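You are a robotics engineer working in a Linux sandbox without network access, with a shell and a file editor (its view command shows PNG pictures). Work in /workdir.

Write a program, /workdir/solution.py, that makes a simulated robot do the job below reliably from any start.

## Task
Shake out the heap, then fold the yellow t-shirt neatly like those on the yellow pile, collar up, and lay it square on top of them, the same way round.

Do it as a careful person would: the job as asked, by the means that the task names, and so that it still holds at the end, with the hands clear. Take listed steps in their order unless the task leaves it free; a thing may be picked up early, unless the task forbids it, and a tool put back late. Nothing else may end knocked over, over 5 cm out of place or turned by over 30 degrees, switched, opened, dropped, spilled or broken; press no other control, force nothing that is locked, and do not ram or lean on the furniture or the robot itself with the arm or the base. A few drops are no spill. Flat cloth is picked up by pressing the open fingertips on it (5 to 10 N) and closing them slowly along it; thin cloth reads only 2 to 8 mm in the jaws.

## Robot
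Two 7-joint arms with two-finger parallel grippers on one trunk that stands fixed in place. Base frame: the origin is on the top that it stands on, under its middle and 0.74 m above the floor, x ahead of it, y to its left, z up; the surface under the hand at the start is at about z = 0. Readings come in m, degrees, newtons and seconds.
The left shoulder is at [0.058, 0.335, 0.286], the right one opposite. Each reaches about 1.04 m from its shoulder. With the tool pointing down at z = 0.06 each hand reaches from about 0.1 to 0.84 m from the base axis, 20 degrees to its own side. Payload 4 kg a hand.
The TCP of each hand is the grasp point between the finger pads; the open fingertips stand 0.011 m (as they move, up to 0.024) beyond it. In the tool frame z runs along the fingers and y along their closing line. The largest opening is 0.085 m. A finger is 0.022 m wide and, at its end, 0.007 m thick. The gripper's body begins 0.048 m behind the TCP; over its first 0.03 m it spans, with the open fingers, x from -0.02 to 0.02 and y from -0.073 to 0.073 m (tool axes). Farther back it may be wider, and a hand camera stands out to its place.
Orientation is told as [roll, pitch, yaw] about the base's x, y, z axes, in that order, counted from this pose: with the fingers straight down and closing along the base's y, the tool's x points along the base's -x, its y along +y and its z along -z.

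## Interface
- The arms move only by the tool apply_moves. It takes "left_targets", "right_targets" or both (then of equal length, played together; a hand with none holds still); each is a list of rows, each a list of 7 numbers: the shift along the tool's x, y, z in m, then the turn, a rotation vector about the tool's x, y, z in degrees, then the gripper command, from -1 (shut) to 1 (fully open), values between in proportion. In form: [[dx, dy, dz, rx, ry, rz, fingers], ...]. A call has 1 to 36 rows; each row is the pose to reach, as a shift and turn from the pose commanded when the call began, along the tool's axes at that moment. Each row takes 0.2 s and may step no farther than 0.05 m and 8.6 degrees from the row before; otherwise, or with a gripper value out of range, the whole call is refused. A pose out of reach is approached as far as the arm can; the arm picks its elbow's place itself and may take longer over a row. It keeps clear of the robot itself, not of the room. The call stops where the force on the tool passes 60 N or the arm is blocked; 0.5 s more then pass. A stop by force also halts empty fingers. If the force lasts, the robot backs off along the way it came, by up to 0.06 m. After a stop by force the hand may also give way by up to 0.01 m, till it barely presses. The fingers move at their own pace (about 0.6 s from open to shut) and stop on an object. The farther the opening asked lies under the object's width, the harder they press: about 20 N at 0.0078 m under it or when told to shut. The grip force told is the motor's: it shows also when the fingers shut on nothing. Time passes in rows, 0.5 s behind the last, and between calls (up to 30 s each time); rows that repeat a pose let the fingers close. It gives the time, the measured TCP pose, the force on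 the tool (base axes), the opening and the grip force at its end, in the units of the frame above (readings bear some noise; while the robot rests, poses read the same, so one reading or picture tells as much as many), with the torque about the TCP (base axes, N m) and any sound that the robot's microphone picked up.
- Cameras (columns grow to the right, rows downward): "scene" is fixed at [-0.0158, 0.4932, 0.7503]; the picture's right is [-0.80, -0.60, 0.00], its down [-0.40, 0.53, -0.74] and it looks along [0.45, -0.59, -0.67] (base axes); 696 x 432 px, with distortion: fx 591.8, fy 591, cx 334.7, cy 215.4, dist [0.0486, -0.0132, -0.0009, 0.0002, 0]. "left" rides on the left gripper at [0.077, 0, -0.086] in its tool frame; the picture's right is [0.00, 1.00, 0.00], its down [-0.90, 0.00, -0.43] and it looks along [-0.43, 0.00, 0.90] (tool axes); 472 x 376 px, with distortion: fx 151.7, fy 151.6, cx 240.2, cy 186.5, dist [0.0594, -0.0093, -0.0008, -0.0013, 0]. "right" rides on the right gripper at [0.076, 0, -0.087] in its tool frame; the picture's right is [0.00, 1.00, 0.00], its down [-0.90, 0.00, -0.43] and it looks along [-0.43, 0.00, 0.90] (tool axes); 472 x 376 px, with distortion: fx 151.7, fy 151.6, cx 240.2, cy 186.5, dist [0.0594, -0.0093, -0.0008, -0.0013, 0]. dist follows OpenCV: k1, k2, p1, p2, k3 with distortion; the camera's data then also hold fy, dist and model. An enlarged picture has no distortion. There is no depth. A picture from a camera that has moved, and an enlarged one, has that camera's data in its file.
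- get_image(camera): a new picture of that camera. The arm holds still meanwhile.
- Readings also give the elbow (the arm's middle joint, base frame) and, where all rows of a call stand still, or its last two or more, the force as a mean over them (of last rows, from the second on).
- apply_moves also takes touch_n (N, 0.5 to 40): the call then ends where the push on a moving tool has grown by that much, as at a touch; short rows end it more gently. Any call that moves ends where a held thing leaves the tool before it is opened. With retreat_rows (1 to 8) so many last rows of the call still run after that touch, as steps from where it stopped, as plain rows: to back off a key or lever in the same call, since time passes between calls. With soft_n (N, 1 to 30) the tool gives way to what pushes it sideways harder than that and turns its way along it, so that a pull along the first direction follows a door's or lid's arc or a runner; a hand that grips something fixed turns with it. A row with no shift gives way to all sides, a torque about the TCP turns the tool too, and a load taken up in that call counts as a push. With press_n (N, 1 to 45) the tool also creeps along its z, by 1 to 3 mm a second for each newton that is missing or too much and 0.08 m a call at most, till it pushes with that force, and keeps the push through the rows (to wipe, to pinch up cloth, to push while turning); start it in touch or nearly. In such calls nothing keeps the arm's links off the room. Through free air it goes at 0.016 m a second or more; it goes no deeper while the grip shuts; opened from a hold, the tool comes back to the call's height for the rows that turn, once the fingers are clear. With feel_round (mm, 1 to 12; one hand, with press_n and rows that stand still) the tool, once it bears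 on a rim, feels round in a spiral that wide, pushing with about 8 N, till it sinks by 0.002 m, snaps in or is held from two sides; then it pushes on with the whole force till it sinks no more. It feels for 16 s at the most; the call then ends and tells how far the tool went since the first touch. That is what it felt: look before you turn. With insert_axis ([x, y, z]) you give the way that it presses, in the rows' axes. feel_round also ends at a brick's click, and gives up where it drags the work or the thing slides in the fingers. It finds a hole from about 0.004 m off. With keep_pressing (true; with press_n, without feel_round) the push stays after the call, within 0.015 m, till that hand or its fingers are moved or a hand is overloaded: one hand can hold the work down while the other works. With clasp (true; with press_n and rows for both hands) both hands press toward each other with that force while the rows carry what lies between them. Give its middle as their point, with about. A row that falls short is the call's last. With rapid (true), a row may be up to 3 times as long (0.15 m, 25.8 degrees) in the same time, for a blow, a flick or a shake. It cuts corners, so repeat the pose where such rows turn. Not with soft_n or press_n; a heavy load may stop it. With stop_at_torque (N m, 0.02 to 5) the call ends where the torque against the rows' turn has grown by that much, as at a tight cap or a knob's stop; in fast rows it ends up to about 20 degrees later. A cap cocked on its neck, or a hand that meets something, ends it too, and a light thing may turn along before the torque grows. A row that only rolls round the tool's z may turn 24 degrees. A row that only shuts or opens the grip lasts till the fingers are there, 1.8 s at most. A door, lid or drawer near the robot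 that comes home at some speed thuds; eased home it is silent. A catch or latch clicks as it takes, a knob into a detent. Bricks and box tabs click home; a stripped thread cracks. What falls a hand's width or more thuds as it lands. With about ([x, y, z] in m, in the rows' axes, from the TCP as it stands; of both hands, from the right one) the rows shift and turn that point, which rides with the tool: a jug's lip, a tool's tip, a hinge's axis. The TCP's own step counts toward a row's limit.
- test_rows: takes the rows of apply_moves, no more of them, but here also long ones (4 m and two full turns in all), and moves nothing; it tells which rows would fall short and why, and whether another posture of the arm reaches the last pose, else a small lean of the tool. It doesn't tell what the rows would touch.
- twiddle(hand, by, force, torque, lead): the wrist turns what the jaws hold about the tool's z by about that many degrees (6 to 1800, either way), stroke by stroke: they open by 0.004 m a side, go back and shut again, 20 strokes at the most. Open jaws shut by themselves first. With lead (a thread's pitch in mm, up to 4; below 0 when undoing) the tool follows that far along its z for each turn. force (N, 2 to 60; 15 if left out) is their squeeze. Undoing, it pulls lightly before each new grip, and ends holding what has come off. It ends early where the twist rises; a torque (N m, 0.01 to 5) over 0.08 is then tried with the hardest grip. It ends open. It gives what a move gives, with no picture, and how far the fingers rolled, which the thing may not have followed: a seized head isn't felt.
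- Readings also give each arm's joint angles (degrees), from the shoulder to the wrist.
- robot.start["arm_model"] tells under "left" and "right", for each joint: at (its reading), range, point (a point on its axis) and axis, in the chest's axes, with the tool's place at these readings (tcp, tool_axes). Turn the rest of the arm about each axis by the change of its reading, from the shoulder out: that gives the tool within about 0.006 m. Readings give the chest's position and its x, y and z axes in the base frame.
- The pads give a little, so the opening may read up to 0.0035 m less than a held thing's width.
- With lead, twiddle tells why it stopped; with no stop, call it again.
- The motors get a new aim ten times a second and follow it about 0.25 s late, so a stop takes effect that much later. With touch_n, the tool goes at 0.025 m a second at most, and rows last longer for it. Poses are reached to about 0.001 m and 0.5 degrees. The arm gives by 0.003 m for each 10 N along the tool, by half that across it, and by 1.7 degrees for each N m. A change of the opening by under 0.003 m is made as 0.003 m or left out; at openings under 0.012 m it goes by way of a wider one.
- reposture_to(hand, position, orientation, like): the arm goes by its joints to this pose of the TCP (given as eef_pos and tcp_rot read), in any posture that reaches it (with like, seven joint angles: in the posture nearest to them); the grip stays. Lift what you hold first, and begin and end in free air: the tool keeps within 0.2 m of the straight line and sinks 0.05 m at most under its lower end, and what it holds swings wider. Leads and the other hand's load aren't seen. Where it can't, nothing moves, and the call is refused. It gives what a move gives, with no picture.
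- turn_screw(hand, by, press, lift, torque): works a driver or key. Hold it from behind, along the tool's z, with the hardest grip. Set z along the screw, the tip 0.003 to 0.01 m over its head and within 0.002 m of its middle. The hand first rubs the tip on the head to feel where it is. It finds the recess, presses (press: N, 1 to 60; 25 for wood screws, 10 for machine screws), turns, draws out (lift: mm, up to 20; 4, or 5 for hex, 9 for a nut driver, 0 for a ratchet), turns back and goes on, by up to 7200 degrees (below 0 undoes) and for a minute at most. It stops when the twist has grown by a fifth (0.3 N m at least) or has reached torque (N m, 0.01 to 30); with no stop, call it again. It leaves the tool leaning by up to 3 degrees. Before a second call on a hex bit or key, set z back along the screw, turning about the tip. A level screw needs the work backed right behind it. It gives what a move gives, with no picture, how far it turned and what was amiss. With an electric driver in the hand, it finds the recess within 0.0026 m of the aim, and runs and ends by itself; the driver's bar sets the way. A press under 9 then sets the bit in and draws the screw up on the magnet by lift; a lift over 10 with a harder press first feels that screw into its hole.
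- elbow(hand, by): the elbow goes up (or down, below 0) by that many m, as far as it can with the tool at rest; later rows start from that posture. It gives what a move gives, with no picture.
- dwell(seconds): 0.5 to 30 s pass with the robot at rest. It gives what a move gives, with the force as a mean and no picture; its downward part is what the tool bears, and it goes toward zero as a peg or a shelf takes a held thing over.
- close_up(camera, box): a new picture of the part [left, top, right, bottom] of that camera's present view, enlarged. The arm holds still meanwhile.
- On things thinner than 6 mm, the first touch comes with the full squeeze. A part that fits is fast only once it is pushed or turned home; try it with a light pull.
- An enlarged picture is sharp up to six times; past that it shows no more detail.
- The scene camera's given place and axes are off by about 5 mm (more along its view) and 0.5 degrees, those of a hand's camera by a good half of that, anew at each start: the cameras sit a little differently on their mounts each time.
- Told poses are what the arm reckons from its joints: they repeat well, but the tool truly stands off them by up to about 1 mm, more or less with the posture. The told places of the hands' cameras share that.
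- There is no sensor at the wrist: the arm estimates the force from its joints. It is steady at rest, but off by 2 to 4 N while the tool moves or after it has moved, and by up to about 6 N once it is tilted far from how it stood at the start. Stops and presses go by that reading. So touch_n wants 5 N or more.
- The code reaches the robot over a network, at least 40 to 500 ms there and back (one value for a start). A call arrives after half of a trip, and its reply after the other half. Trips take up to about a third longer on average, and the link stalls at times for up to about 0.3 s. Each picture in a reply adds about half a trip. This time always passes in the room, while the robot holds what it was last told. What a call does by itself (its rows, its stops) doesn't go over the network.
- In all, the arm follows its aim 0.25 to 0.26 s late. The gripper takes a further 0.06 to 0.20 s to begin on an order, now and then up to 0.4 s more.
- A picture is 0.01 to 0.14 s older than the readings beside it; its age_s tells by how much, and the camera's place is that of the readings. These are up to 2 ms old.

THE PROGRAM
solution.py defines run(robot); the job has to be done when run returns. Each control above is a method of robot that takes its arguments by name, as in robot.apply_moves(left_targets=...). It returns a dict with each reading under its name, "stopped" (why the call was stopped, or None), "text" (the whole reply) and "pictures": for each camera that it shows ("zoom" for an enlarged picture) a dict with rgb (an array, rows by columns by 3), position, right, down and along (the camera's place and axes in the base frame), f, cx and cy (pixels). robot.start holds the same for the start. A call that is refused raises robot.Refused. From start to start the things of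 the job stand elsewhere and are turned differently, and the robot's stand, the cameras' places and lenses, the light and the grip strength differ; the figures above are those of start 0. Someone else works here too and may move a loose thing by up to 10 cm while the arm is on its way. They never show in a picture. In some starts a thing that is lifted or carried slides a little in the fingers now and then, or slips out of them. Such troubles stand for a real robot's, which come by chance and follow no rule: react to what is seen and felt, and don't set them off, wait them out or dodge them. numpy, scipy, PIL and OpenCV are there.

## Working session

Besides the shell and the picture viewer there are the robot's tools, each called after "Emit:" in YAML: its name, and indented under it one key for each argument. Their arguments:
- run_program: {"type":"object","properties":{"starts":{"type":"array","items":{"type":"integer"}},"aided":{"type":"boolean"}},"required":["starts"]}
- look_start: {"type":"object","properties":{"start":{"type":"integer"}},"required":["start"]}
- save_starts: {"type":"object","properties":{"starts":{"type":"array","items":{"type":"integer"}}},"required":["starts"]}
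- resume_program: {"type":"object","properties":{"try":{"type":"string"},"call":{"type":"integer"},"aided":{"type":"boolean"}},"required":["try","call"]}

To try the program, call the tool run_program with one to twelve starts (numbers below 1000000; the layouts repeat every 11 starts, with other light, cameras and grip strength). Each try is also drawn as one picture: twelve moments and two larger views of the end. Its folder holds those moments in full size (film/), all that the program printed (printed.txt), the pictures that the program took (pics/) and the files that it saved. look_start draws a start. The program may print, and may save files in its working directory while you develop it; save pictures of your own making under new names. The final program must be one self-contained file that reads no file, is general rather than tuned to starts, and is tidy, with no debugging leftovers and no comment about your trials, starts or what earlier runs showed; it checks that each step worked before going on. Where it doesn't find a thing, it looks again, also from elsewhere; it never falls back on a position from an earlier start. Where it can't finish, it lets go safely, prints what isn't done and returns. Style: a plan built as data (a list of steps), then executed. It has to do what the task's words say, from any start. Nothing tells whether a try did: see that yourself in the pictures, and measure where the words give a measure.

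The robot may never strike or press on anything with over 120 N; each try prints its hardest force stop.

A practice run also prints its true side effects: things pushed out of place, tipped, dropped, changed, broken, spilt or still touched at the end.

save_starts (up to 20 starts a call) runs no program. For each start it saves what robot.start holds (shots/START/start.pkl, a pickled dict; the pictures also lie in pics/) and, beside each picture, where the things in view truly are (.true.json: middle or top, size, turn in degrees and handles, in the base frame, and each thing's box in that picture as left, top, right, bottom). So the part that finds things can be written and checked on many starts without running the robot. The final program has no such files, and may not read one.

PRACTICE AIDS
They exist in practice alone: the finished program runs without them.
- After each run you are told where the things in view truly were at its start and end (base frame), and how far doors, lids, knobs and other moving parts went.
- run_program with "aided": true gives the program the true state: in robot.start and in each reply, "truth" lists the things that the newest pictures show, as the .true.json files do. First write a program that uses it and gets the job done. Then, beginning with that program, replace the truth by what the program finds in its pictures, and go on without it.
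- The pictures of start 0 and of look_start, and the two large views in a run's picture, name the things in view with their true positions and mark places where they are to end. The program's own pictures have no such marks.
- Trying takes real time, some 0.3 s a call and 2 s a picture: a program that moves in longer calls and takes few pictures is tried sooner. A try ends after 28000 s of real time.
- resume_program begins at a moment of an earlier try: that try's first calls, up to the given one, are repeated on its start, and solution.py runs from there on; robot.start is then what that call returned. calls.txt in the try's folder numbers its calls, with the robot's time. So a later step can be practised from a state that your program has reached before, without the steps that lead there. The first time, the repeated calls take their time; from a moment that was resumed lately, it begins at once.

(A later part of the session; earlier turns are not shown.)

```bash
cd /workdir && cat src/d_room.py src/e_cloth.py
```

```text
# ---------------------------------------------------------------- the room

MAP = Grid(Place(vec(0.2, 0), 0.0), 0.8, 0.005)
CLUTTER_TOP = 0.045


def yellow_things(pictures):
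    """Masks of the yellow things on the map, as most pictures see them."""
    views = [MAP.view(picture, 0.025) for picture in pictures]
    votes = sum(is_yellow(rgb) & shown for rgb, shown in views)
    count = sum(shown.astype(int) for _, shown in views)
    return pieces(morph(votes > 0.4 * np.maximum(count, 1), cv2.MORPH_OPEN, 2), 300)


def plain_surfaces(pictures):
    """Masks of the bare table and of each wall, from pairs of pictures taken at once.

    Both are free of edges, but only on the table does the faint shading of a pair agree.
    """
    edges, shades, seen = [], [], []
    for picture in pictures:
        light = blur(np.log(picture["rgb"] + 25.0), 1.1)
        edge = np.sqrt((cv2.Sobel(light, -1, 1, 0) ** 2 + cv2.Sobel(light, -1, 0, 1) ** 2).mean(-1))
        layers, shown = MAP.view(picture, 0.0, np.dstack([edge / 8, light.mean(-1)]))
        edges.append(layers[..., 0])
        shades.append(layers[..., 1])
        seen.append(shown & (length(MAP.xy - picture["position"][:2]) < 0.75))
    usual_edge = np.ma.median(np.ma.array(edges, mask=~np.array(seen)), axis=0).filled(1)
    plain = morph(usual_edge < 0.014, cv2.MORPH_OPEN, 3)
    inner = morph(plain, cv2.MORPH_ERODE, 3)
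    shading = []
    for edge, shade, shown in zip(edges, shades, seen):
        weight = inner & shown & (edge < 0.03)
        fine, coarse = (blur(shade * weight, s) / (blur(weight, s) + 1e-6) for s in (1.5, 5))
        shading.append(np.clip(fine - coarse, -0.01, 0.01) * weight)
    first, second = np.array(shading[0::2]), np.array(shading[1::2])
    shared = (first != 0) & (second != 0)
    table, walls = np.zeros_like(plain), []
    for piece in pieces(plain, 100):
        a, b = first[shared & piece], second[shared & piece]
        if a @ b > 0.45 * np.sqrt((a @ a) * (b @ b)):
            table |= piece
        elif piece.sum() > 3000 and len(a) > 1000:
            walls.append(piece)
    return table, walls


def wall_distance(wall):
    """How far each cell of the map lies in front of the straight foot of a wall."""
    normals = toward(np.arange(0, 360, 1.0))
    feet = np.quantile(MAP.xy[wall][::7] @ normals.T, 0.01, axis=0)
    return feet.max() - 0.037 - MAP.xy @ normals[feet.argmax()]


def surface_points(pictures):
    """Points in space on which several pictures, taken near one another, agree."""
    main = pictures[0]
    details = [blur(light, 1.2) - blur(light, 3.2) for light in map(brightness, pictures)]
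    energy = blur(details[0] ** 2, 3)
    height, width = energy.shape
    pixels = np.stack(np.meshgrid(np.arange(width), np.arange(height)), -1).astype(np.float32)
    lens = vec((main["f"], 0, main["cx"]), (0, main["fy"], main["cy"]), (0, 0, 1))
    flat = cv2.undistortPoints(pixels.reshape(-1, 1, 2), lens, vec(*main["dist"]))
    rays = main["along"] + flat.reshape(height, width, 2) @ vec(main["right"], main["down"])
    usable = project(main, main["position"] + rays)[2] & (energy > 0.02 ** 2) & (rays[..., 2] < -0.2)
    rays /= np.maximum(-rays[..., 2:], 0.2)
    best, found = np.zeros((height, width)), np.zeros((height, width, 3))
    for z in np.arange(-0.03, 0.33, 0.012):
        points, match = main["position"] + rays * (main["position"][2] - z), usable
        for picture, detail in zip(pictures[1:], details[1:]):
            column, row, shown = project(picture, points)
            other = cv2.remap(detail, column, row, cv2.INTER_LINEAR)
            likeness = blur(details[0] * other, 3) / np.sqrt(energy * blur(other ** 2, 3) + 1e-9)
            match = np.minimum(match, likeness * shown)
        better = match > best
        best[better], found[better] = match[better], points[better]
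    return found[best > 0.85]


class Room:
    """Where the table is bare, and where low things, tall things and walls stand."""

    def __init__(self, pictures, points, yellow):
        table, walls = plain_surfaces(pictures)
        cloth = morph(yellow, cv2.MORPH_DILATE, 7)
        tops = np.zeros(table.shape)
        cells = np.clip(MAP.index(points[:, :2]).round().astype(int), 0, len(tops) - 1)
        np.maximum.at(tops, tuple(cells.T), points[:, 2])
        tops[cloth | (trunk_distance(raised(MAP.xy, 0.1)) < 0.04)] = 0
        tall = np.zeros_like(table)
        for piece in pieces(morph(tops > 0.08, cv2.MORPH_CLOSE, 2), 80):
            tall |= piece
        self.top = tops[tall].max(initial=0) + 0.02
        self.from_tall = MAP.clearance(tall)
        self.from_walls = np.min([wall_distance(wall) for wall in walls] + [np.ones(tops.shape)], 0)
        self.table = (morph(table | cloth, cv2.MORPH_CLOSE, 5) & (self.from_tall > 0.04)
                      & (self.from_walls > 0) & (trunk_distance(raised(MAP.xy, 0.03)) > 0.01))
        self.from_clutter = MAP.clearance(~self.table)

    def set_pile(self, pile):
        covered = (abs(pile.local(MAP.xy)) < PILE_SIZE / 2 + 0.012).all(-1)
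        self.from_clutter = MAP.clearance(~self.table | covered)

    def crowding(self, centres, radii):
        """How much too near the balls of a lower arm are to low things, tall things and walls."""
        xy, z = centres[..., :2], centres[..., 2]
        low = np.maximum(MAP.sample(self.from_clutter, xy) + 0.012, z - CLUTTER_TOP)
        tall = np.maximum(MAP.sample(self.from_tall, xy), z - self.top)
        swinging = 0.025 * (np.arange(len(radii)) >= len(HAND_BALLS))
        return [excess(radii - low) / 0.007, excess(radii + 0.035 - tall) / 0.006,
                excess(radii + 0.03 + swinging - MAP.sample(self.from_walls, xy)) / 0.005]


# ---------------------------------------------------------------- the shirts

PILE_SIZE = vec(0.2, 0.18)           # a folded shirt: collar to fold, side to side
PILE_TOP = 0.04
NECKLINE = 0.025                     # least contrast of a front neckline
STITCHING = 0.045                    # of a hem's stitches
CREASE = 0.15                        # and of a crease
HALF_LENGTH, HALF_WIDTH = 0.195, 0.146
SLEEVE = vec(0.11, 0.17)             # the middle of a sleeve, from the middle of the shirt
SHIRT_AREA = 0.11
FOLD_LINE = 0.085                    # the side folds, from the middle of the shirt
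STRIP_GRIP = 0.07                    # the two grips on the folded strip, from its middle


class Outline:
    """A yellow thing in a picture, seen from above."""

    def __init__(self, picture, grid, mask, shown):
        self.picture, self.grid, self.mask = picture, grid, mask
        self.points = grid.xy[mask]
        self.centre = self.points.mean(0)
        self.area = len(self.points) * grid.cell ** 2
        rim = morph(mask, cv2.MORPH_DILATE, 2)
        self.whole = shown[rim].all() and not (rim[[0, -1]].any() or rim[:, [0, -1]].any())
        self.edge = grid.xy[mask & ~ndimage.binary_erosion(mask)]

    def covers(self, xy):
        return self.grid.sample(self.mask.view(np.uint8), xy)

    def farthest(self, score):
        """The point of the edge that scores most."""
        return self.edge[np.argmax(score)]

    def inside(self, tip):
        """The spot at which to pinch a tip."""
        return self.points[length(self.points - tip) < 0.03].mean(0)

    def corners(self):
        """The sharp tips of the outline."""
        kernel = disc(15).astype(np.float32)
        share = cv2.filter2D(self.mask.astype(np.float32), -1, kernel / kernel.sum())
        share = self.grid.sample(share, self.edge)
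        found = []
        for k in np.argsort(share):
            if share[k] < 0.42 and all(length(self.edge[k] - tip) > 0.04 for tip in found):
                found.append(self.edge[k])
        return found

    def rectangle(self):
        """The place and size of the smallest rectangle around it."""
        centre, size, angle = cv2.minAreaRect(self.edge.astype(np.float32))
        return Place(vec(*centre), angle), vec(*size) + self.grid.cell

    def squareness(self):
        return self.area / self.rectangle()[1].prod()


def find_outline(picture, centre, z, half, other=None):
    """The outline of the yellow thing about a point, leaving out a folded other; None if there is none."""
    grid = Grid(Place(centre, 0.0), half, 0.002)
    rgb, shown = grid.view(picture, z)
    yellow = is_yellow(rgb) & shown
    if other:
        eye = picture["position"]
        for level in (0.0, PILE_TOP):
            xy = eye[:2] + (grid.xy - eye[:2]) * (eye[2] - level) / (eye[2] - z)
            yellow &= (abs(other.local(xy)) > PILE_SIZE / 2 + 0.008).any(-1)
    found = pieces(morph(yellow, cv2.MORPH_OPEN, 2), 1500)
    if not found:
        return None
    nearness = np.exp(-(length(grid.xy - centre) / 0.15) ** 2)
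    mask = max(found, key=lambda piece: nearness[piece].sum())
    return Outline(picture, grid, ndimage.binary_fill_holes(mask), shown)


def neckline_contrast(picture, collar, z):
    """How dark a line runs where a front neckline would, below a place at the collar's tips."""
    sweep, size = np.meshgrid(np.linspace(-65, 65, 41), np.linspace(0.04, 0.095, 45))
    light, best = blur(brightness(picture), 0.8), 0.0
    for ahead, left, wide in itertools.product((-0.01, 0, 0.01), np.linspace(-0.012, 0.012, 7),
                                               (0.72, 0.8, 0.9)):
        curve = toward(sweep) * size[..., None]
        xy = collar.at(ahead - curve[..., 0], left + wide * curve[..., 1])
        column, row, _ = project(picture, raised(xy, z))
        rings = cv2.remap(light, column, row, cv2.INTER_LINEAR)
        rings = ndimage.gaussian_filter1d(rings, 4, axis=0) - rings
        best = max(best, np.median(rings, 1)[5:-5].max())
    return best


def as_folded(outline, z, tolerance):
    """The place of a neatly folded shirt with its collar ahead, or None if the outline is no such thing."""
    place, size = outline.rectangle()
    ways = [Place(place.centre, wrapped(place.angle + 90 * k)) for k in range(4)]
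    contrast = [neckline_contrast(outline.picture, Place(way.at(size[k % 2] / 2), way.angle), z)
                for k, way in enumerate(ways)]
    best = np.argmax(contrast)
    neat = (outline.whole and contrast[best] > NECKLINE and outline.squareness() > 0.82
            and abs(np.roll(size, best) - PILE_SIZE).max() < tolerance)
    return ways[best] if neat else None


def heights(grid, pictures):
    """How high the cloth lies in each cell, from two pictures taken side by side."""
    details = [blur(light, 0.7) - blur(light, 3) for light in map(brightness, pictures)]
    levels, likeness = np.arange(0, 0.12, 0.002), []
    for z in levels:
        a, b = (grid.view(picture, z, detail)[0] for picture, detail in zip(pictures, details))
        likeness.append(blur(a * b, 3) / np.sqrt(blur(a * a, 3) * blur(b * b, 3) + 1e-12))
    return levels[ndimage.gaussian_filter(likeness, (0.7, 2, 2)).argmax(0)]


def crease_contrast(picture, shirt, z):
    """How dark the darkest crease runs across the chest of a folded shirt."""
    best = 0.0
    for angle in range(0, 180, 15):
        grid = Grid(Place(shirt.centre, angle), 0.11, 0.001)
        light = ndimage.gaussian_filter(grid.view(picture, z, brightness(picture))[0], (1.5, 8))
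        dark = np.minimum(np.roll(light, 7, 0), np.roll(light, -7, 0)) - light
        chest = (abs(shirt.local(grid.xy) + (0.025, 0)) < (0.04, 0.055)).all(-1)
        best = max(best, dark[chest].max())
    return best


def faults_on_pile(outline, second_picture, pile):
    """What is amiss with a shirt that was laid on the pile."""
    top, grid = as_folded(outline, PILE_TOP + 0.02, 0.03), Grid(pile, 0.11, 0.001)
    inset = (PILE_SIZE / 2 - abs(pile.local(grid.xy))).min(-1)
    thickness = heights(grid, (outline.picture, second_picture))[inset > 0.028] - PILE_TOP
    faults = {"askew": not top or abs(wrapped(top.angle - pile.angle)) > 8,
              "overhanging": (abs(pile.local(outline.edge)) - PILE_SIZE / 2).max() > 0.018,
              "too small": (thickness < 0.004).mean() > 0.05,
              "lumpy": np.quantile(thickness, 0.98) > 0.048,
              "creased": crease_contrast(outline.picture, pile, PILE_TOP + 0.025) > CREASE}
    return [name for name, found in faults.items() if found]


def patch(place, ahead, left):
    """Points that fill a rectangle, given by its ranges in a place's frame."""
    return place.at(*np.meshgrid(np.linspace(*ahead, 15), np.linspace(*left, 15)))


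def has_moved(pile, picture, outline):
    """Whether a picture shows yellow beside the pile's place that is no part of the shirt's outline."""
    stray = find_outline(picture, pile.centre, 0.02, 0.2, pile)
    return bool(stray) and outline.covers(stray.points).mean() < 0.3


def stitching(outline, hem, half):
    """How dark a line runs all along an edge, a finger's breadth inside it."""
    stations = np.linspace(0.02 - half, half - 0.02, 48)
    edge = np.polyval(np.polyfit(stations, extent(outline, hem, 0, stations)[:, 0], 3), stations)
    xy = hem.at(edge + np.linspace(0.002, 0.022, 21)[:, None], stations)
    column, row, _ = project(outline.picture, raised(xy, 0.004))
    light = cv2.remap(brightness(outline.picture), column, row, cv2.INTER_LINEAR)
    light = ndimage.gaussian_filter1d(light.reshape(21, 8, 6).mean(-1), 0.8, axis=0)
    dark = np.minimum(light[:-8], light[8:]) - light[4:-4]
    return np.sort(dark.max(0))[1] * (abs(edge).max() < 0.025)


def find_hem(outline):
    """The place of a shirt whose hem lies open in the outline, or None."""
    best, found = 0.16, None
    for a, b in itertools.permutations(outline.corners(), 2):
        half = length(a - b) / 2
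        if not 0.11 < half < 0.16:
            continue
        hem = Place((a + b) / 2, bearing(a - b) - 90)
        wrong = (2 * (1 - outline.covers(patch(hem, (0.015, 0.15), (0.012 - half, half - 0.012))).mean())
                 + outline.covers(patch(hem, (-0.045, -0.018), (-half, half))).mean()
                 + sum(outline.covers(patch(hem, (0, 0.12), (side * 0.165, side * 0.19))).mean()
                       for side in (1, -1)) / 2
                 + abs(half - HALF_WIDTH) * 3)
        if wrong < 1 and stitching(outline, hem, half) > STITCHING:
            wrong /= 6
        if wrong < best:
            best, found = wrong, Place(hem.at(HALF_LENGTH), hem.angle)
    return found


def extent(outline, place, axis, stations):
    """Where the cloth begins and ends along an axis of a place, at stations on the other axis."""
    points = place.local(outline.points)
    rows = [points[abs(points[:, 1 - axis] - station) < 0.004, axis] for station in stations]
    return np.array([(row.min(), row.max()) if len(row) else (0, 0) for row in rows])


def centred(outline, place, stations):
    """A shirt's place, set true by its sides at stations along it, and by its hem."""
    slope, offset = theilslopes(extent(outline, place, 1, stations).mean(1), stations)[:2]
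    place = Place(place.at(0, offset), place.angle + np.degrees(np.arctan(slope)))
    hem = np.median(extent(outline, place, 0, np.linspace(-0.04, 0.04, 7))[:, 0])
    return Place(place.at(hem + HALF_LENGTH), place.angle)


def through_collar(outline, place):
    """A shirt's place, turned toward the point about which its shoulders mirror one another."""
    stations, shifts = np.arange(-0.13, 0.131, 0.002), np.arange(-0.025, 0.026, 0.001)[:, None]
    tops, out = extent(outline, place, 0, stations)[:, 1], np.arange(0.02, 0.1, 0.004)
    uneven = np.interp(shifts + out, stations, tops) - np.interp(shifts - out, stations, tops)
    uneven -= np.outer(uneven @ out / (out @ out), out)
    foot = place.at(-0.12)
    angle = bearing(place.at(HALF_LENGTH, shifts[abs(uneven).sum(1).argmin(), 0]) - foot)
    return Place(foot + toward(angle) * 0.12, angle)


def steady_extent(outline, place, axis, stations):
    """The extent of the cloth, unswayed by small nicks in its edge."""
    return np.median([extent(outline, place, axis, stations + off) for off in (-0.006, 0, 0.006)], 0)


def open_shirt(outline, hem):
    """The place of a shirt whose whole body lies open beyond a hem, or None."""
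    place = centred(outline, hem, np.linspace(-0.17, -0.06, 9))
    body = outline.covers(patch(place, (-0.18, 0.135), (-0.125, 0.125))).mean()
    if body < 0.97 or abs(place.local(outline.points)[:, 0].max() - HALF_LENGTH) > 0.03:
        return None
    return through_collar(outline, place)


def face_of(outline, shirt):
    """0 for an open shirt that lies face down, 1 for one that lies face up."""
    points = shirt.local(outline.points)
    collar = Place(shirt.at(points[abs(points[:, 1]) < 0.07, 0].max()), shirt.angle)
    return int(neckline_contrast(outline.picture, collar, 0.004) > NECKLINE)


def lies_flat(outline, shirt):
    """Whether an open shirt lies at its full length and breadth, with both sleeves showing."""
    points = shirt.local(outline.points)
    body = outline.covers(patch(shirt, (-0.18, 0.135), (-0.125, 0.125))).mean()
    sleeves = min(((points[:, 1] * side > HALF_WIDTH + 0.004) & (points[:, 0] > 0.03)).sum()
                  for side in SIDES)
    return (body > 0.985 and abs(points[:, 0].max() - HALF_LENGTH) < 0.02
            and sleeves * outline.grid.cell ** 2 > 0.0006)


def hem_corners(outline, place):
    """Where the side seams meet the hem, or the turned-in corners just above it."""
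    hem = extent(outline, place, 0, SIDES * (HALF_WIDTH - 0.03))[:, 0]
    corners = []
    for start, side in zip(hem, SIDES):
        stations = start + np.arange(0, 0.04, 0.005)
        reach = (extent(outline, place, 1, stations + 0.02) * side).max(1)
        first = np.argmax(reach > reach.max() - 0.012)
        corners.append(place.at(stations[first], side * reach[first]))
    return vec(*corners)


def sleeve_tips(outline, shirt):
    """The outermost spots of an open shirt's sleeves."""
    ahead, left = shirt.local(outline.edge).T
    return vec(*(outline.inside(outline.farthest(side * left + 0.4 * ahead)) for side in SIDES))


def folded_to(outline, place, side):
    """Whether a shirt lies smooth and straight, with one side folded in."""
    stations = np.linspace(-0.175, 0.15, 27)
    edge = extent(outline, place, 1, stations)[:, int(side > 0)] * side
    ends = np.median(extent(outline, place, 0, np.linspace(-0.06, 0.06, 7)), 0)
    return abs(edge - FOLD_LINE).max() < 0.02 and abs(ends - (-HALF_LENGTH, 0.18)).max() < 0.025


def next_tips(outline, left_at):
    """Two tips by which to lift a shirt that was last laid down by one or two of its tips."""
    farthest = outline.farthest
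    if len(left_at) == 1:
        far = farthest(length(outline.edge - left_at[0]))
        return far, farthest(length(outline.edge - far))
    line = Place(left_at.mean(0), bearing(left_at[0] - left_at[1]))
    along, depth = line.local(outline.edge).T
    depth = depth * np.sign(line.local(outline.centre)[1])
    corners = [farthest(depth + side * 0.55 * along) for side in (1, -1)]
    depths = abs(line.local(vec(*corners))[:, 1])
    if length(corners[0] - corners[1]) > 0.17 and depths.min() > 0.24:
        return corners
    far = farthest(depth)
    return far, farthest(length(outline.edge - far) - 2 * excess(depth - 0.05))
```

```bash
cd /workdir && cat src/f_haul.py src/g_layout.py
```

```text
# ---------------------------------------------------------------- moving cloth, as data

THINNEST, FIRM = 0.0002, 0.001       # the least openings that tell of cloth, and of a good grip
BOTH_HALVES = 0.0044                 # and of both halves of a folded shirt

# How to take cloth: the way out over its edge (None if any will do), the fingers' opening, their
# lean toward the cloth, the least thickness to be caught, their height, and their push in N.
Grip = namedtuple("Grip", "outward opening lean thick floor press", defaults=(None, 0.04, 0, FIRM, 0.0, 7))
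# A place on the way of the gripped points, with the turn of the cloth since it was taken.
Stop = namedtuple("Stop", "points z turn lean slack", defaults=(0, (0, 0), CARRYING))
# Where and how to take cloth; way(points, hands) gives the stops that take it up and lay it down.
# On the way it may be stretched to a span.
Haul = namedtuple("Haul", "points grip way hands span", defaults=(None, None))
Hold = namedtuple("Hold", "cost hands yaws")

SIDE_GRIPS = vec(-0.177, 0.09)       # along the shirt: at the hem and at the sleeve
SIDE_BITES = vec(0.019, 0.028)       # cloth taken into the fingers there
SHOULDER_BITE = 0.024
SHORTFALL = 0.004                    # of the shoulders from the hem
TIP_SPAN = 0.41                      # between the hands when they lay two far tips
TIP_LINE = 0.125                     # where far tips are laid, ahead of the middle of a place


def route_of(stops, hold):
    """The hands' aims at the stops; a hand whose yaw is None turns as suits its arm."""
    return [{hand: aim(xy, z, natural_yaw(hand, xy) if yaw is None else yaw + stop.turn, stop.slack, lean)
             for hand, yaw, xy, z, lean in zip(hold.hands, hold.yaws, stop.points, stop.z * vec(1, 1),
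                                               stop.lean + 0 * stop.points)}
            for stop in stops]


def taking(points, grip):
    """The stop at which the open fingers stand on the cloth, the inner one on its point."""
    if grip.outward is None:
        return Stop(points, grip.floor + 0.007, slack=PLUCKING)
    sine = np.sin(np.radians(grip.lean))
    return Stop(points + grip.outward * grip.opening / 2,
                grip.floor + 0.005 + (grip.opening / 2 + 0.007) * sine,
                lean=-grip.outward * grip.lean, slack=PINCHING)


def aside(hand):
    return aim(vec(0.27, 0.38 * SIDES[hand]), 0.38, 180, LOOSE)


def best_hold(haul, room):
    """The hands and yaws that do a haul with the least strain."""
    points, grip = haul.points, haul.grip
    holds = [Hold(1e4, None, None)]
    for hands in [haul.hands] if haul.hands else itertools.permutations((0, 1), len(points)):
        if len(hands) == 2 and abs(crossing(*points[list(hands)])) > 115:
            continue
        up, down = haul.way(points, hands)
        stops = [taking(points, grip)] + up[1:] + down
        hanging = np.concatenate([stop.points for stop in stops])
        brushing = ((excess(0.08 - MAP.sample(room.from_tall, hanging)) / 0.01) ** 2).sum()
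        choices = [[None]] * len(hands)
        if grip.outward is not None:
            for k, hand in enumerate(hands):
                naturals = vec(*(natural_yaw(hand, (stop.points - WRIST * np.sin(np.radians(stop.lean)))[k])
                                 - stop.turn for stop in stops))
                yaws = wrapped(bearing(grip.outward + 0 * points)[k] + SIDES * 90, naturals.mean())
                twists = abs(yaws[:, None] - naturals).max(1)
                choices[k] = yaws[twists <= max(twists.min(), 165)]
        for yaws in itertools.product(*choices):
            if not cameras_meet(points, yaws):
                route = route_of(stops, Hold(0, hands, yaws))
                aims = [[stage.get(hand) or aside(hand) for hand in (0, 1)] for stage in route]
                path, cost = fit_path(aims, partial(strain, room=room), 0.3)
                holds.append(Hold(cost + brushing + (8 * excess(strain(path, room).max() - 2)) ** 2,
                                  hands, yaws))
    return min(holds, key=lambda hold: hold.cost)


def cameras_meet(points, yaws):
    """Whether two hands near one another have their cameras on the sides that face each other."""
    return (None not in yaws and len(points) == 2 and span_of(points) < 0.2
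            and (toward(vec(*yaws)) @ (points[0] - points[1]) * SIDES > 0).all())


def span_of(points):
    return length(points[0] - points[1])


def widened(stops, span):
    """The stops with their two points set a span apart."""
    return [stop._replace(points=stop.points.mean(0) + unit(stop.points - stop.points.mean(0)) * span / 2)
            for stop in stops]


def uncrossed(points, hands):
    """Two points in the order in which the hands reach them without crossing."""
    return points if abs(crossing(*points[list(hands)])) < 90 else points[::-1]


def swing(start, end, z, hands, lean=vec(0, 0)):
    """Stops that carry two points to two others, turning so that the arms do not cross."""
    middles = vec(start.mean(0), end.mean(0))
    lines = vec(start[0] - start[1], end[0] - end[1])
    crossed = vec(*(crossing(*points[list(hands)]) for points in (start, end)))
    naturals = bearing(lines) - crossed
    turn = crossed[1] - crossed[0] + wrapped(naturals[1] - naturals[0])
    count = int(abs(turn) / 30) + 1
    stops = []
    for part in np.arange(1, count + 1) / count:
        share = vec(1 - part, part)
        half = toward(bearing(lines[0]) + turn * part) * (share @ length(lines)) / 2
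        stops.append(Stop(share @ middles + SIDES[:, None] * half, z, turn * part, lean * part))
    return stops


def lifting(points, inward, z):
    """Stops that peel cloth off the table until it hangs, moving a little toward its middle."""
    return [Stop(points + inward * 0.4, z * 0.4), Stop(points + inward * 0.9, z)]


def laying(points, inward, depth, floor, turn, pointing, drag=0.03, leans=(0, 15, 30)):
    """Stops that lay hanging cloth down, so that it trails inward from the points."""
    return [Stop(points + inward * (depth + drag), floor + depth, turn, pointing * leans[0]),
            Stop(points + inward * depth * 0.35, floor + depth * 0.3, turn, pointing * leans[1]),
            Stop(points, floor + 0.012, turn, pointing * leans[2], LAYING)]


def trailing(point, grip, zone, side, depth):
    """The haul that lifts the shirt by one point and lays it across the zone as a strip."""
    end, inward = zone.at(0.07, vec(side * (depth / 2 - 0.04))), across(toward(zone.angle)) * -side

    def way(points, hands):
        return ([Stop(points, 0.2), Stop(points, depth), Stop(zone.at(0.04, vec(0)), depth)],
                laying(end, inward, depth - 0.08, 0.0, 0, inward))
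    return Haul(point[None], grip, way)


def spreading(points, grip, centre, ends, goal, depth, hands, longest, sideways=False):
    """The haul that lifts the shirt by two points and lays it down in a goal.

    ends(hands) gives the points at which the hands are to end if the cloth lets them part so far.
    The fingers end pointing along the cloth, or sideways toward one another.
    """
    def way(start, order):
        end, z = ends(order), depth + 0.04
        inward = goal.centre - end.mean(0)
        span = np.clip(span_of(start) - 0.01, 0.17, span_of(end) - 0.02)
        up = lifting(start, centre - start.mean(0), z)
        up += swing(up[-1].points, widened([Stop(end + inward, z)], span)[0].points, z, order)
        pointing = unit(end.mean(0) - end if sideways else inward)
        return up, laying(end, unit(inward), depth, 0.0, up[-1].turn, pointing)
    return Haul(points, grip, way, hands, longest)


def by_tips(points, centre, zone, depth=0.32):
    ends = zone.at(TIP_LINE, SIDES * TIP_SPAN / 2)
    return spreading(points, Grip(), centre, partial(uncrossed, ends), zone, depth, None, 0.45)


def by_hem(corners, shirt, goal, hands):
    """The haul that lays a shirt by its side seams at the hem, which keeps both plies even."""
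    outward = SIDES[:, None] * across(toward(shirt.angle))
    points, span = corners + toward(shirt.angle) * 0.02 - outward * 0.024, 0.262
    ends = goal.at(0.018 - HALF_LENGTH, SIDES * span / 2)
    return spreading(points, Grip(outward, 0.032), shirt.centre, lambda _: ends, goal, 0.38, hands, span, True)


def turning_over(sleeves, shirt, goal, hands):
    """The haul that turns a shirt over. The end that is held flops back, so it is not the hem."""
    ends = goal.at(SLEEVE[0], -SIDES * (SLEEVE[1] + 0.02))
    return spreading(sleeves, Grip(), shirt.centre, lambda _: ends, goal, 0.33, hands, 0.43)


def folding(points, grip, crease, floor):
    """The haul that turns a flap over, in an arc about the crease."""
    reach = (points - crease) @ grip.outward
    ends = points - 2 * reach[:, None] * grip.outward

    def way(start, hands):
        stops = []
        for part in np.linspace(0, 1, 7)[1:]:
            gone = (1 - np.cos(np.pi * part)) / 2
            z = (floor + 0.004) * gone + 0.78 * reach * np.sin(np.pi * part)
            stops.append(Stop(start + (ends - start) * gone, z, 0, grip.outward * 36 * part, LAYING))
        return stops[:3], stops[3:]
    return Haul(points, grip, way)


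def side_fold(shirt, side, edges=vec(HALF_WIDTH, 0.19)):
    """The haul that folds in one side, by its edges at the hem and at the sleeve."""
    grip = Grip(across(toward(shirt.angle)) * side, 0.034)
    return folding(shirt.at(SIDE_GRIPS, side * (edges - SIDE_BITES)), grip, shirt.at(0, side * FOLD_LINE), 0.008)


def half_fold(strip, grips=SIDES * STRIP_GRIP, shoulders=vec(0.172, 0.172)):
    """The haul that lays the shoulders just short of the hem."""
    crease = strip.at((shoulders + SHORTFALL - HALF_LENGTH) / 2, grips)
    return folding(strip.at(shoulders - SHOULDER_BITE, grips), Grip(toward(strip.angle), 0.034), crease, 0.014)


def transfer(bundle, pile, hem=0.09, depth=0.16):
    """The haul that takes a folded shirt by its hem and shoulders and lays it on the pile."""
    grip = Grip(toward(bundle.angle), 0.05, 7, BOTH_HALVES + 0.0012)
    back, z = -toward(pile.angle), PILE_TOP + depth + 0.05

    def way(start, hands):
        end = pile.at(*bundle.local(start).T) - back * 0.009
        up = lifting(start, -grip.outward * depth / 2, z)
        up += swing(up[-1].points, end, z, hands, back * 40)
        down = laying(end, back, depth, PILE_TOP + 0.01, up[-1].turn, back, 0.0, (50, 45, 40))
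        return up + [down[0]._replace(z=z)], down
    return Haul(bundle.at(hem - 0.058, SIDES * STRIP_GRIP), grip, way)


# ---------------------------------------------------------------- where to work

ORDERS = (0, 1), (1, 0)              # the hands that take a shirt's left and right side


class Layout:
    """Chooses where and which way round the shirt is to lie."""

    EXTRA_LAY = 12                   # the cost of taking it up once more
    # Points on one half of a shirt's rim, and within it.
    RIM = vec((-0.195, 0.05), (-0.195, 0.1), (-0.195, 0.146), (-0.14, 0.146), (-0.08, 0.146),
              (-0.02, 0.146), (0.025, 0.19), (0.1, 0.225), (0.135, 0.17), (0.16, 0.12),
              (0.195, 0.05), (-0.1, 0.04), (0.05, 0.04))
    # Where the two hands pass while they open it, and while they lay it by the hem and fold it.
    OPENING = [((ahead, left), (ahead, -left))
               for ahead, left in ((-0.2, 0.22), (-0.08, 0.205), (0.02, 0.205), (0.125, 0.205), (-0.18, 0.13))]
    FOLDING = ([((ahead, left), (ahead, -left))
                for ahead, left in ((-0.18, 0.13), (0.22, 0.13), (-0.18, 0.072), (0.16, 0.072))]
               + [((-0.18, side * hem), (0.07, side * cuff))
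                  for side in SIDES for hem, cuff in ((0.13, 0.205), (0.05, 0))])

    def __init__(self, room, pile):
        self.room, self.pile = room, pile
        self.zone = min(self.candidates(self.OPENING, 8), key=self.opening)
        self.places = self.candidates(self.FOLDING, 18)
        extra = np.concatenate([self.cramping(place) for place in self.places]) + self.EXTRA_LAY
        # By order of the hands and place: the costs of holding its hem and its sleeves.
        self.hems = np.array([self.hem_holds(place) for place in self.places]).T
        self.sleeves = np.array([self.sleeve_holds(place) for place in self.places]).T
        # By face (down, up) and place: what is still to pay if it lies flat, and if it does not yet.
        self.flat = vec([self.finishing(place) for place in self.places], [1e4] * len(self.places))
        self.loose = np.full_like(self.flat, 1e4)
        for face in (0, 0, 0, 1, 1, 1):
            relaid = self.hems + (self.hems + self.flat[face]).min(1, keepdims=True)
            self.loose[face] = relaid.min(0) + extra
            self.flat[face] = np.minimum(self.flat[face], self.loose[face])
            turned = self.sleeves + (self.sleeves[::-1] + self.loose[0]).min(1, keepdims=True)
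            self.flat[1] = np.minimum(self.flat[1], turned.min(0) + extra)

    def candidates(self, passes, count):
        """The places that look best by a rough reckoning, at most one for each direction."""
        ticks = np.arange(0.2, 0.66, 0.01), np.arange(-0.4, 0.41, 0.01)
        centres = np.stack(np.meshgrid(*ticks), -1).reshape(-1, 2)
        ranked = []
        for angle in range(0, 360, 15):
            effort = self.cramping(Place(centres, angle)) + self.reaching(Place(centres, angle), passes)
            ranked.append((effort.min(), Place(centres[effort.argmin()], angle)))
        ranked.sort(key=lambda entry: entry[0])
        return [place for effort, place in ranked[:count] if effort < 3 * ranked[0][0] + 60]

    def cramping(self, place):
        """The cost of a shirt's nearness to other things, above all to the pile."""
        cost = 0
        for (ahead, left), side in itertools.product(self.RIM, SIDES):
            xy = np.atleast_2d(place.at(ahead, side * left))
            from_pile = (abs(self.pile.local(xy)) - PILE_SIZE / 2).max(-1)
            cost = cost + ((excess(0.025 - MAP.sample(self.room.from_clutter, xy)) / 0.014) ** 2
                           + (excess(0.035 - from_pile) / 0.012) ** 2)
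        return cost

    def reaching(self, place, passes):
        """A rough cost of the hands' passing pairs of points in a place."""
        def one(hand, xy):
            reach = length(xy - SHOULDERS[hand, :2])
            tall = np.minimum(MAP.sample(self.room.from_tall, xy),
                              MAP.sample(self.room.from_walls, xy) + 0.03)
            return ((excess(reach - 0.62) / 0.06) ** 2 + (excess(0.32 - reach) / 0.05) ** 2
                    + (excess(0.15 - tall) / 0.04) ** 2 + (excess(0.1 - tall) / 0.01) ** 2
                    + (excess(0.13 - trunk_distance(raised(xy, 0.08))) / 0.025) ** 2)

        def both(left, right):
            return one(0, left) + one(1, right) + (excess(abs(crossing(left, right)) - 60) / 20) ** 2

        pairs = [[np.atleast_2d(place.at(*point)) for point in pair] for pair in passes]
        return sum(np.minimum(both(a, b), both(b, a)) for a, b in pairs)

    def opening(self, zone):
        """The cost of working a shirt open in a zone."""
        tips = by_tips(zone.at(TIP_LINE, SIDES * TIP_SPAN / 2), zone.centre, zone)
        return (1.5 * (self.cramping(zone) + self.reaching(zone, self.OPENING)).item()
                + best_hold(tips, self.room).cost + min(self.hem_holds(zone)) / 2
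                + (zone.centre[1] / 0.08) ** 2)

    def hem_holds(self, shirt):
        """The costs of laying a shirt by its hem, in either order of the hands."""
        corners = shirt.at(-HALF_LENGTH, SIDES * HALF_WIDTH)
        return [best_hold(by_hem(corners, shirt, shirt, hands), self.room).cost for hands in ORDERS]

    def sleeve_holds(self, shirt):
        """The costs of turning a shirt over where it lies, in either order of the hands."""
        sleeves, goal = shirt.at(SLEEVE[0], SIDES * SLEEVE[1]), Place(shirt.centre, shirt.angle + 180)
        return [best_hold(turning_over(sleeves, shirt, goal, hands), self.room).cost for hands in ORDERS]

    def finishing(self, shirt):
        """The cost of folding a shirt that lies face down, and of taking it to the pile."""
        hauls = [side_fold(shirt, side) for side in SIDES]
        hauls += [half_fold(shirt), transfer(Place(shirt.at(-0.105), shirt.angle + 180), self.pile)]
        return self.cramping(shirt).item() + sum(best_hold(haul, self.room).cost for haul in hauls)

    def best_lay(self, lay, holds, rest):
        """The cost and the haul of the best of the lays toward the likeliest places."""
        hauls = [(lay(self.places[index], hands), rest[index]) for order, hands in enumerate(ORDERS)
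                 for index in (holds[order] + rest).argsort()[:4]]
        return min(((best_hold(haul, self.room).cost + later, haul) for haul, later in hauls),
                   key=lambda choice: choice[0])

    def hem_lay(self, outline, hem, face):
        """The best lay by the hem; the face is None while it is unknown."""
        rest = self.flat.mean(0) if face is None else self.flat[face]
        return self.best_lay(partial(by_hem, hem_corners(outline, hem), hem), self.hems, rest)

    def turn(self, outline, shirt):
        """The best way to turn over a shirt that lies open and face up."""
        lay = partial(turning_over, sleeve_tips(outline, shirt), shirt)
        return self.best_lay(lay, self.sleeves[::-1], self.loose[0])
```

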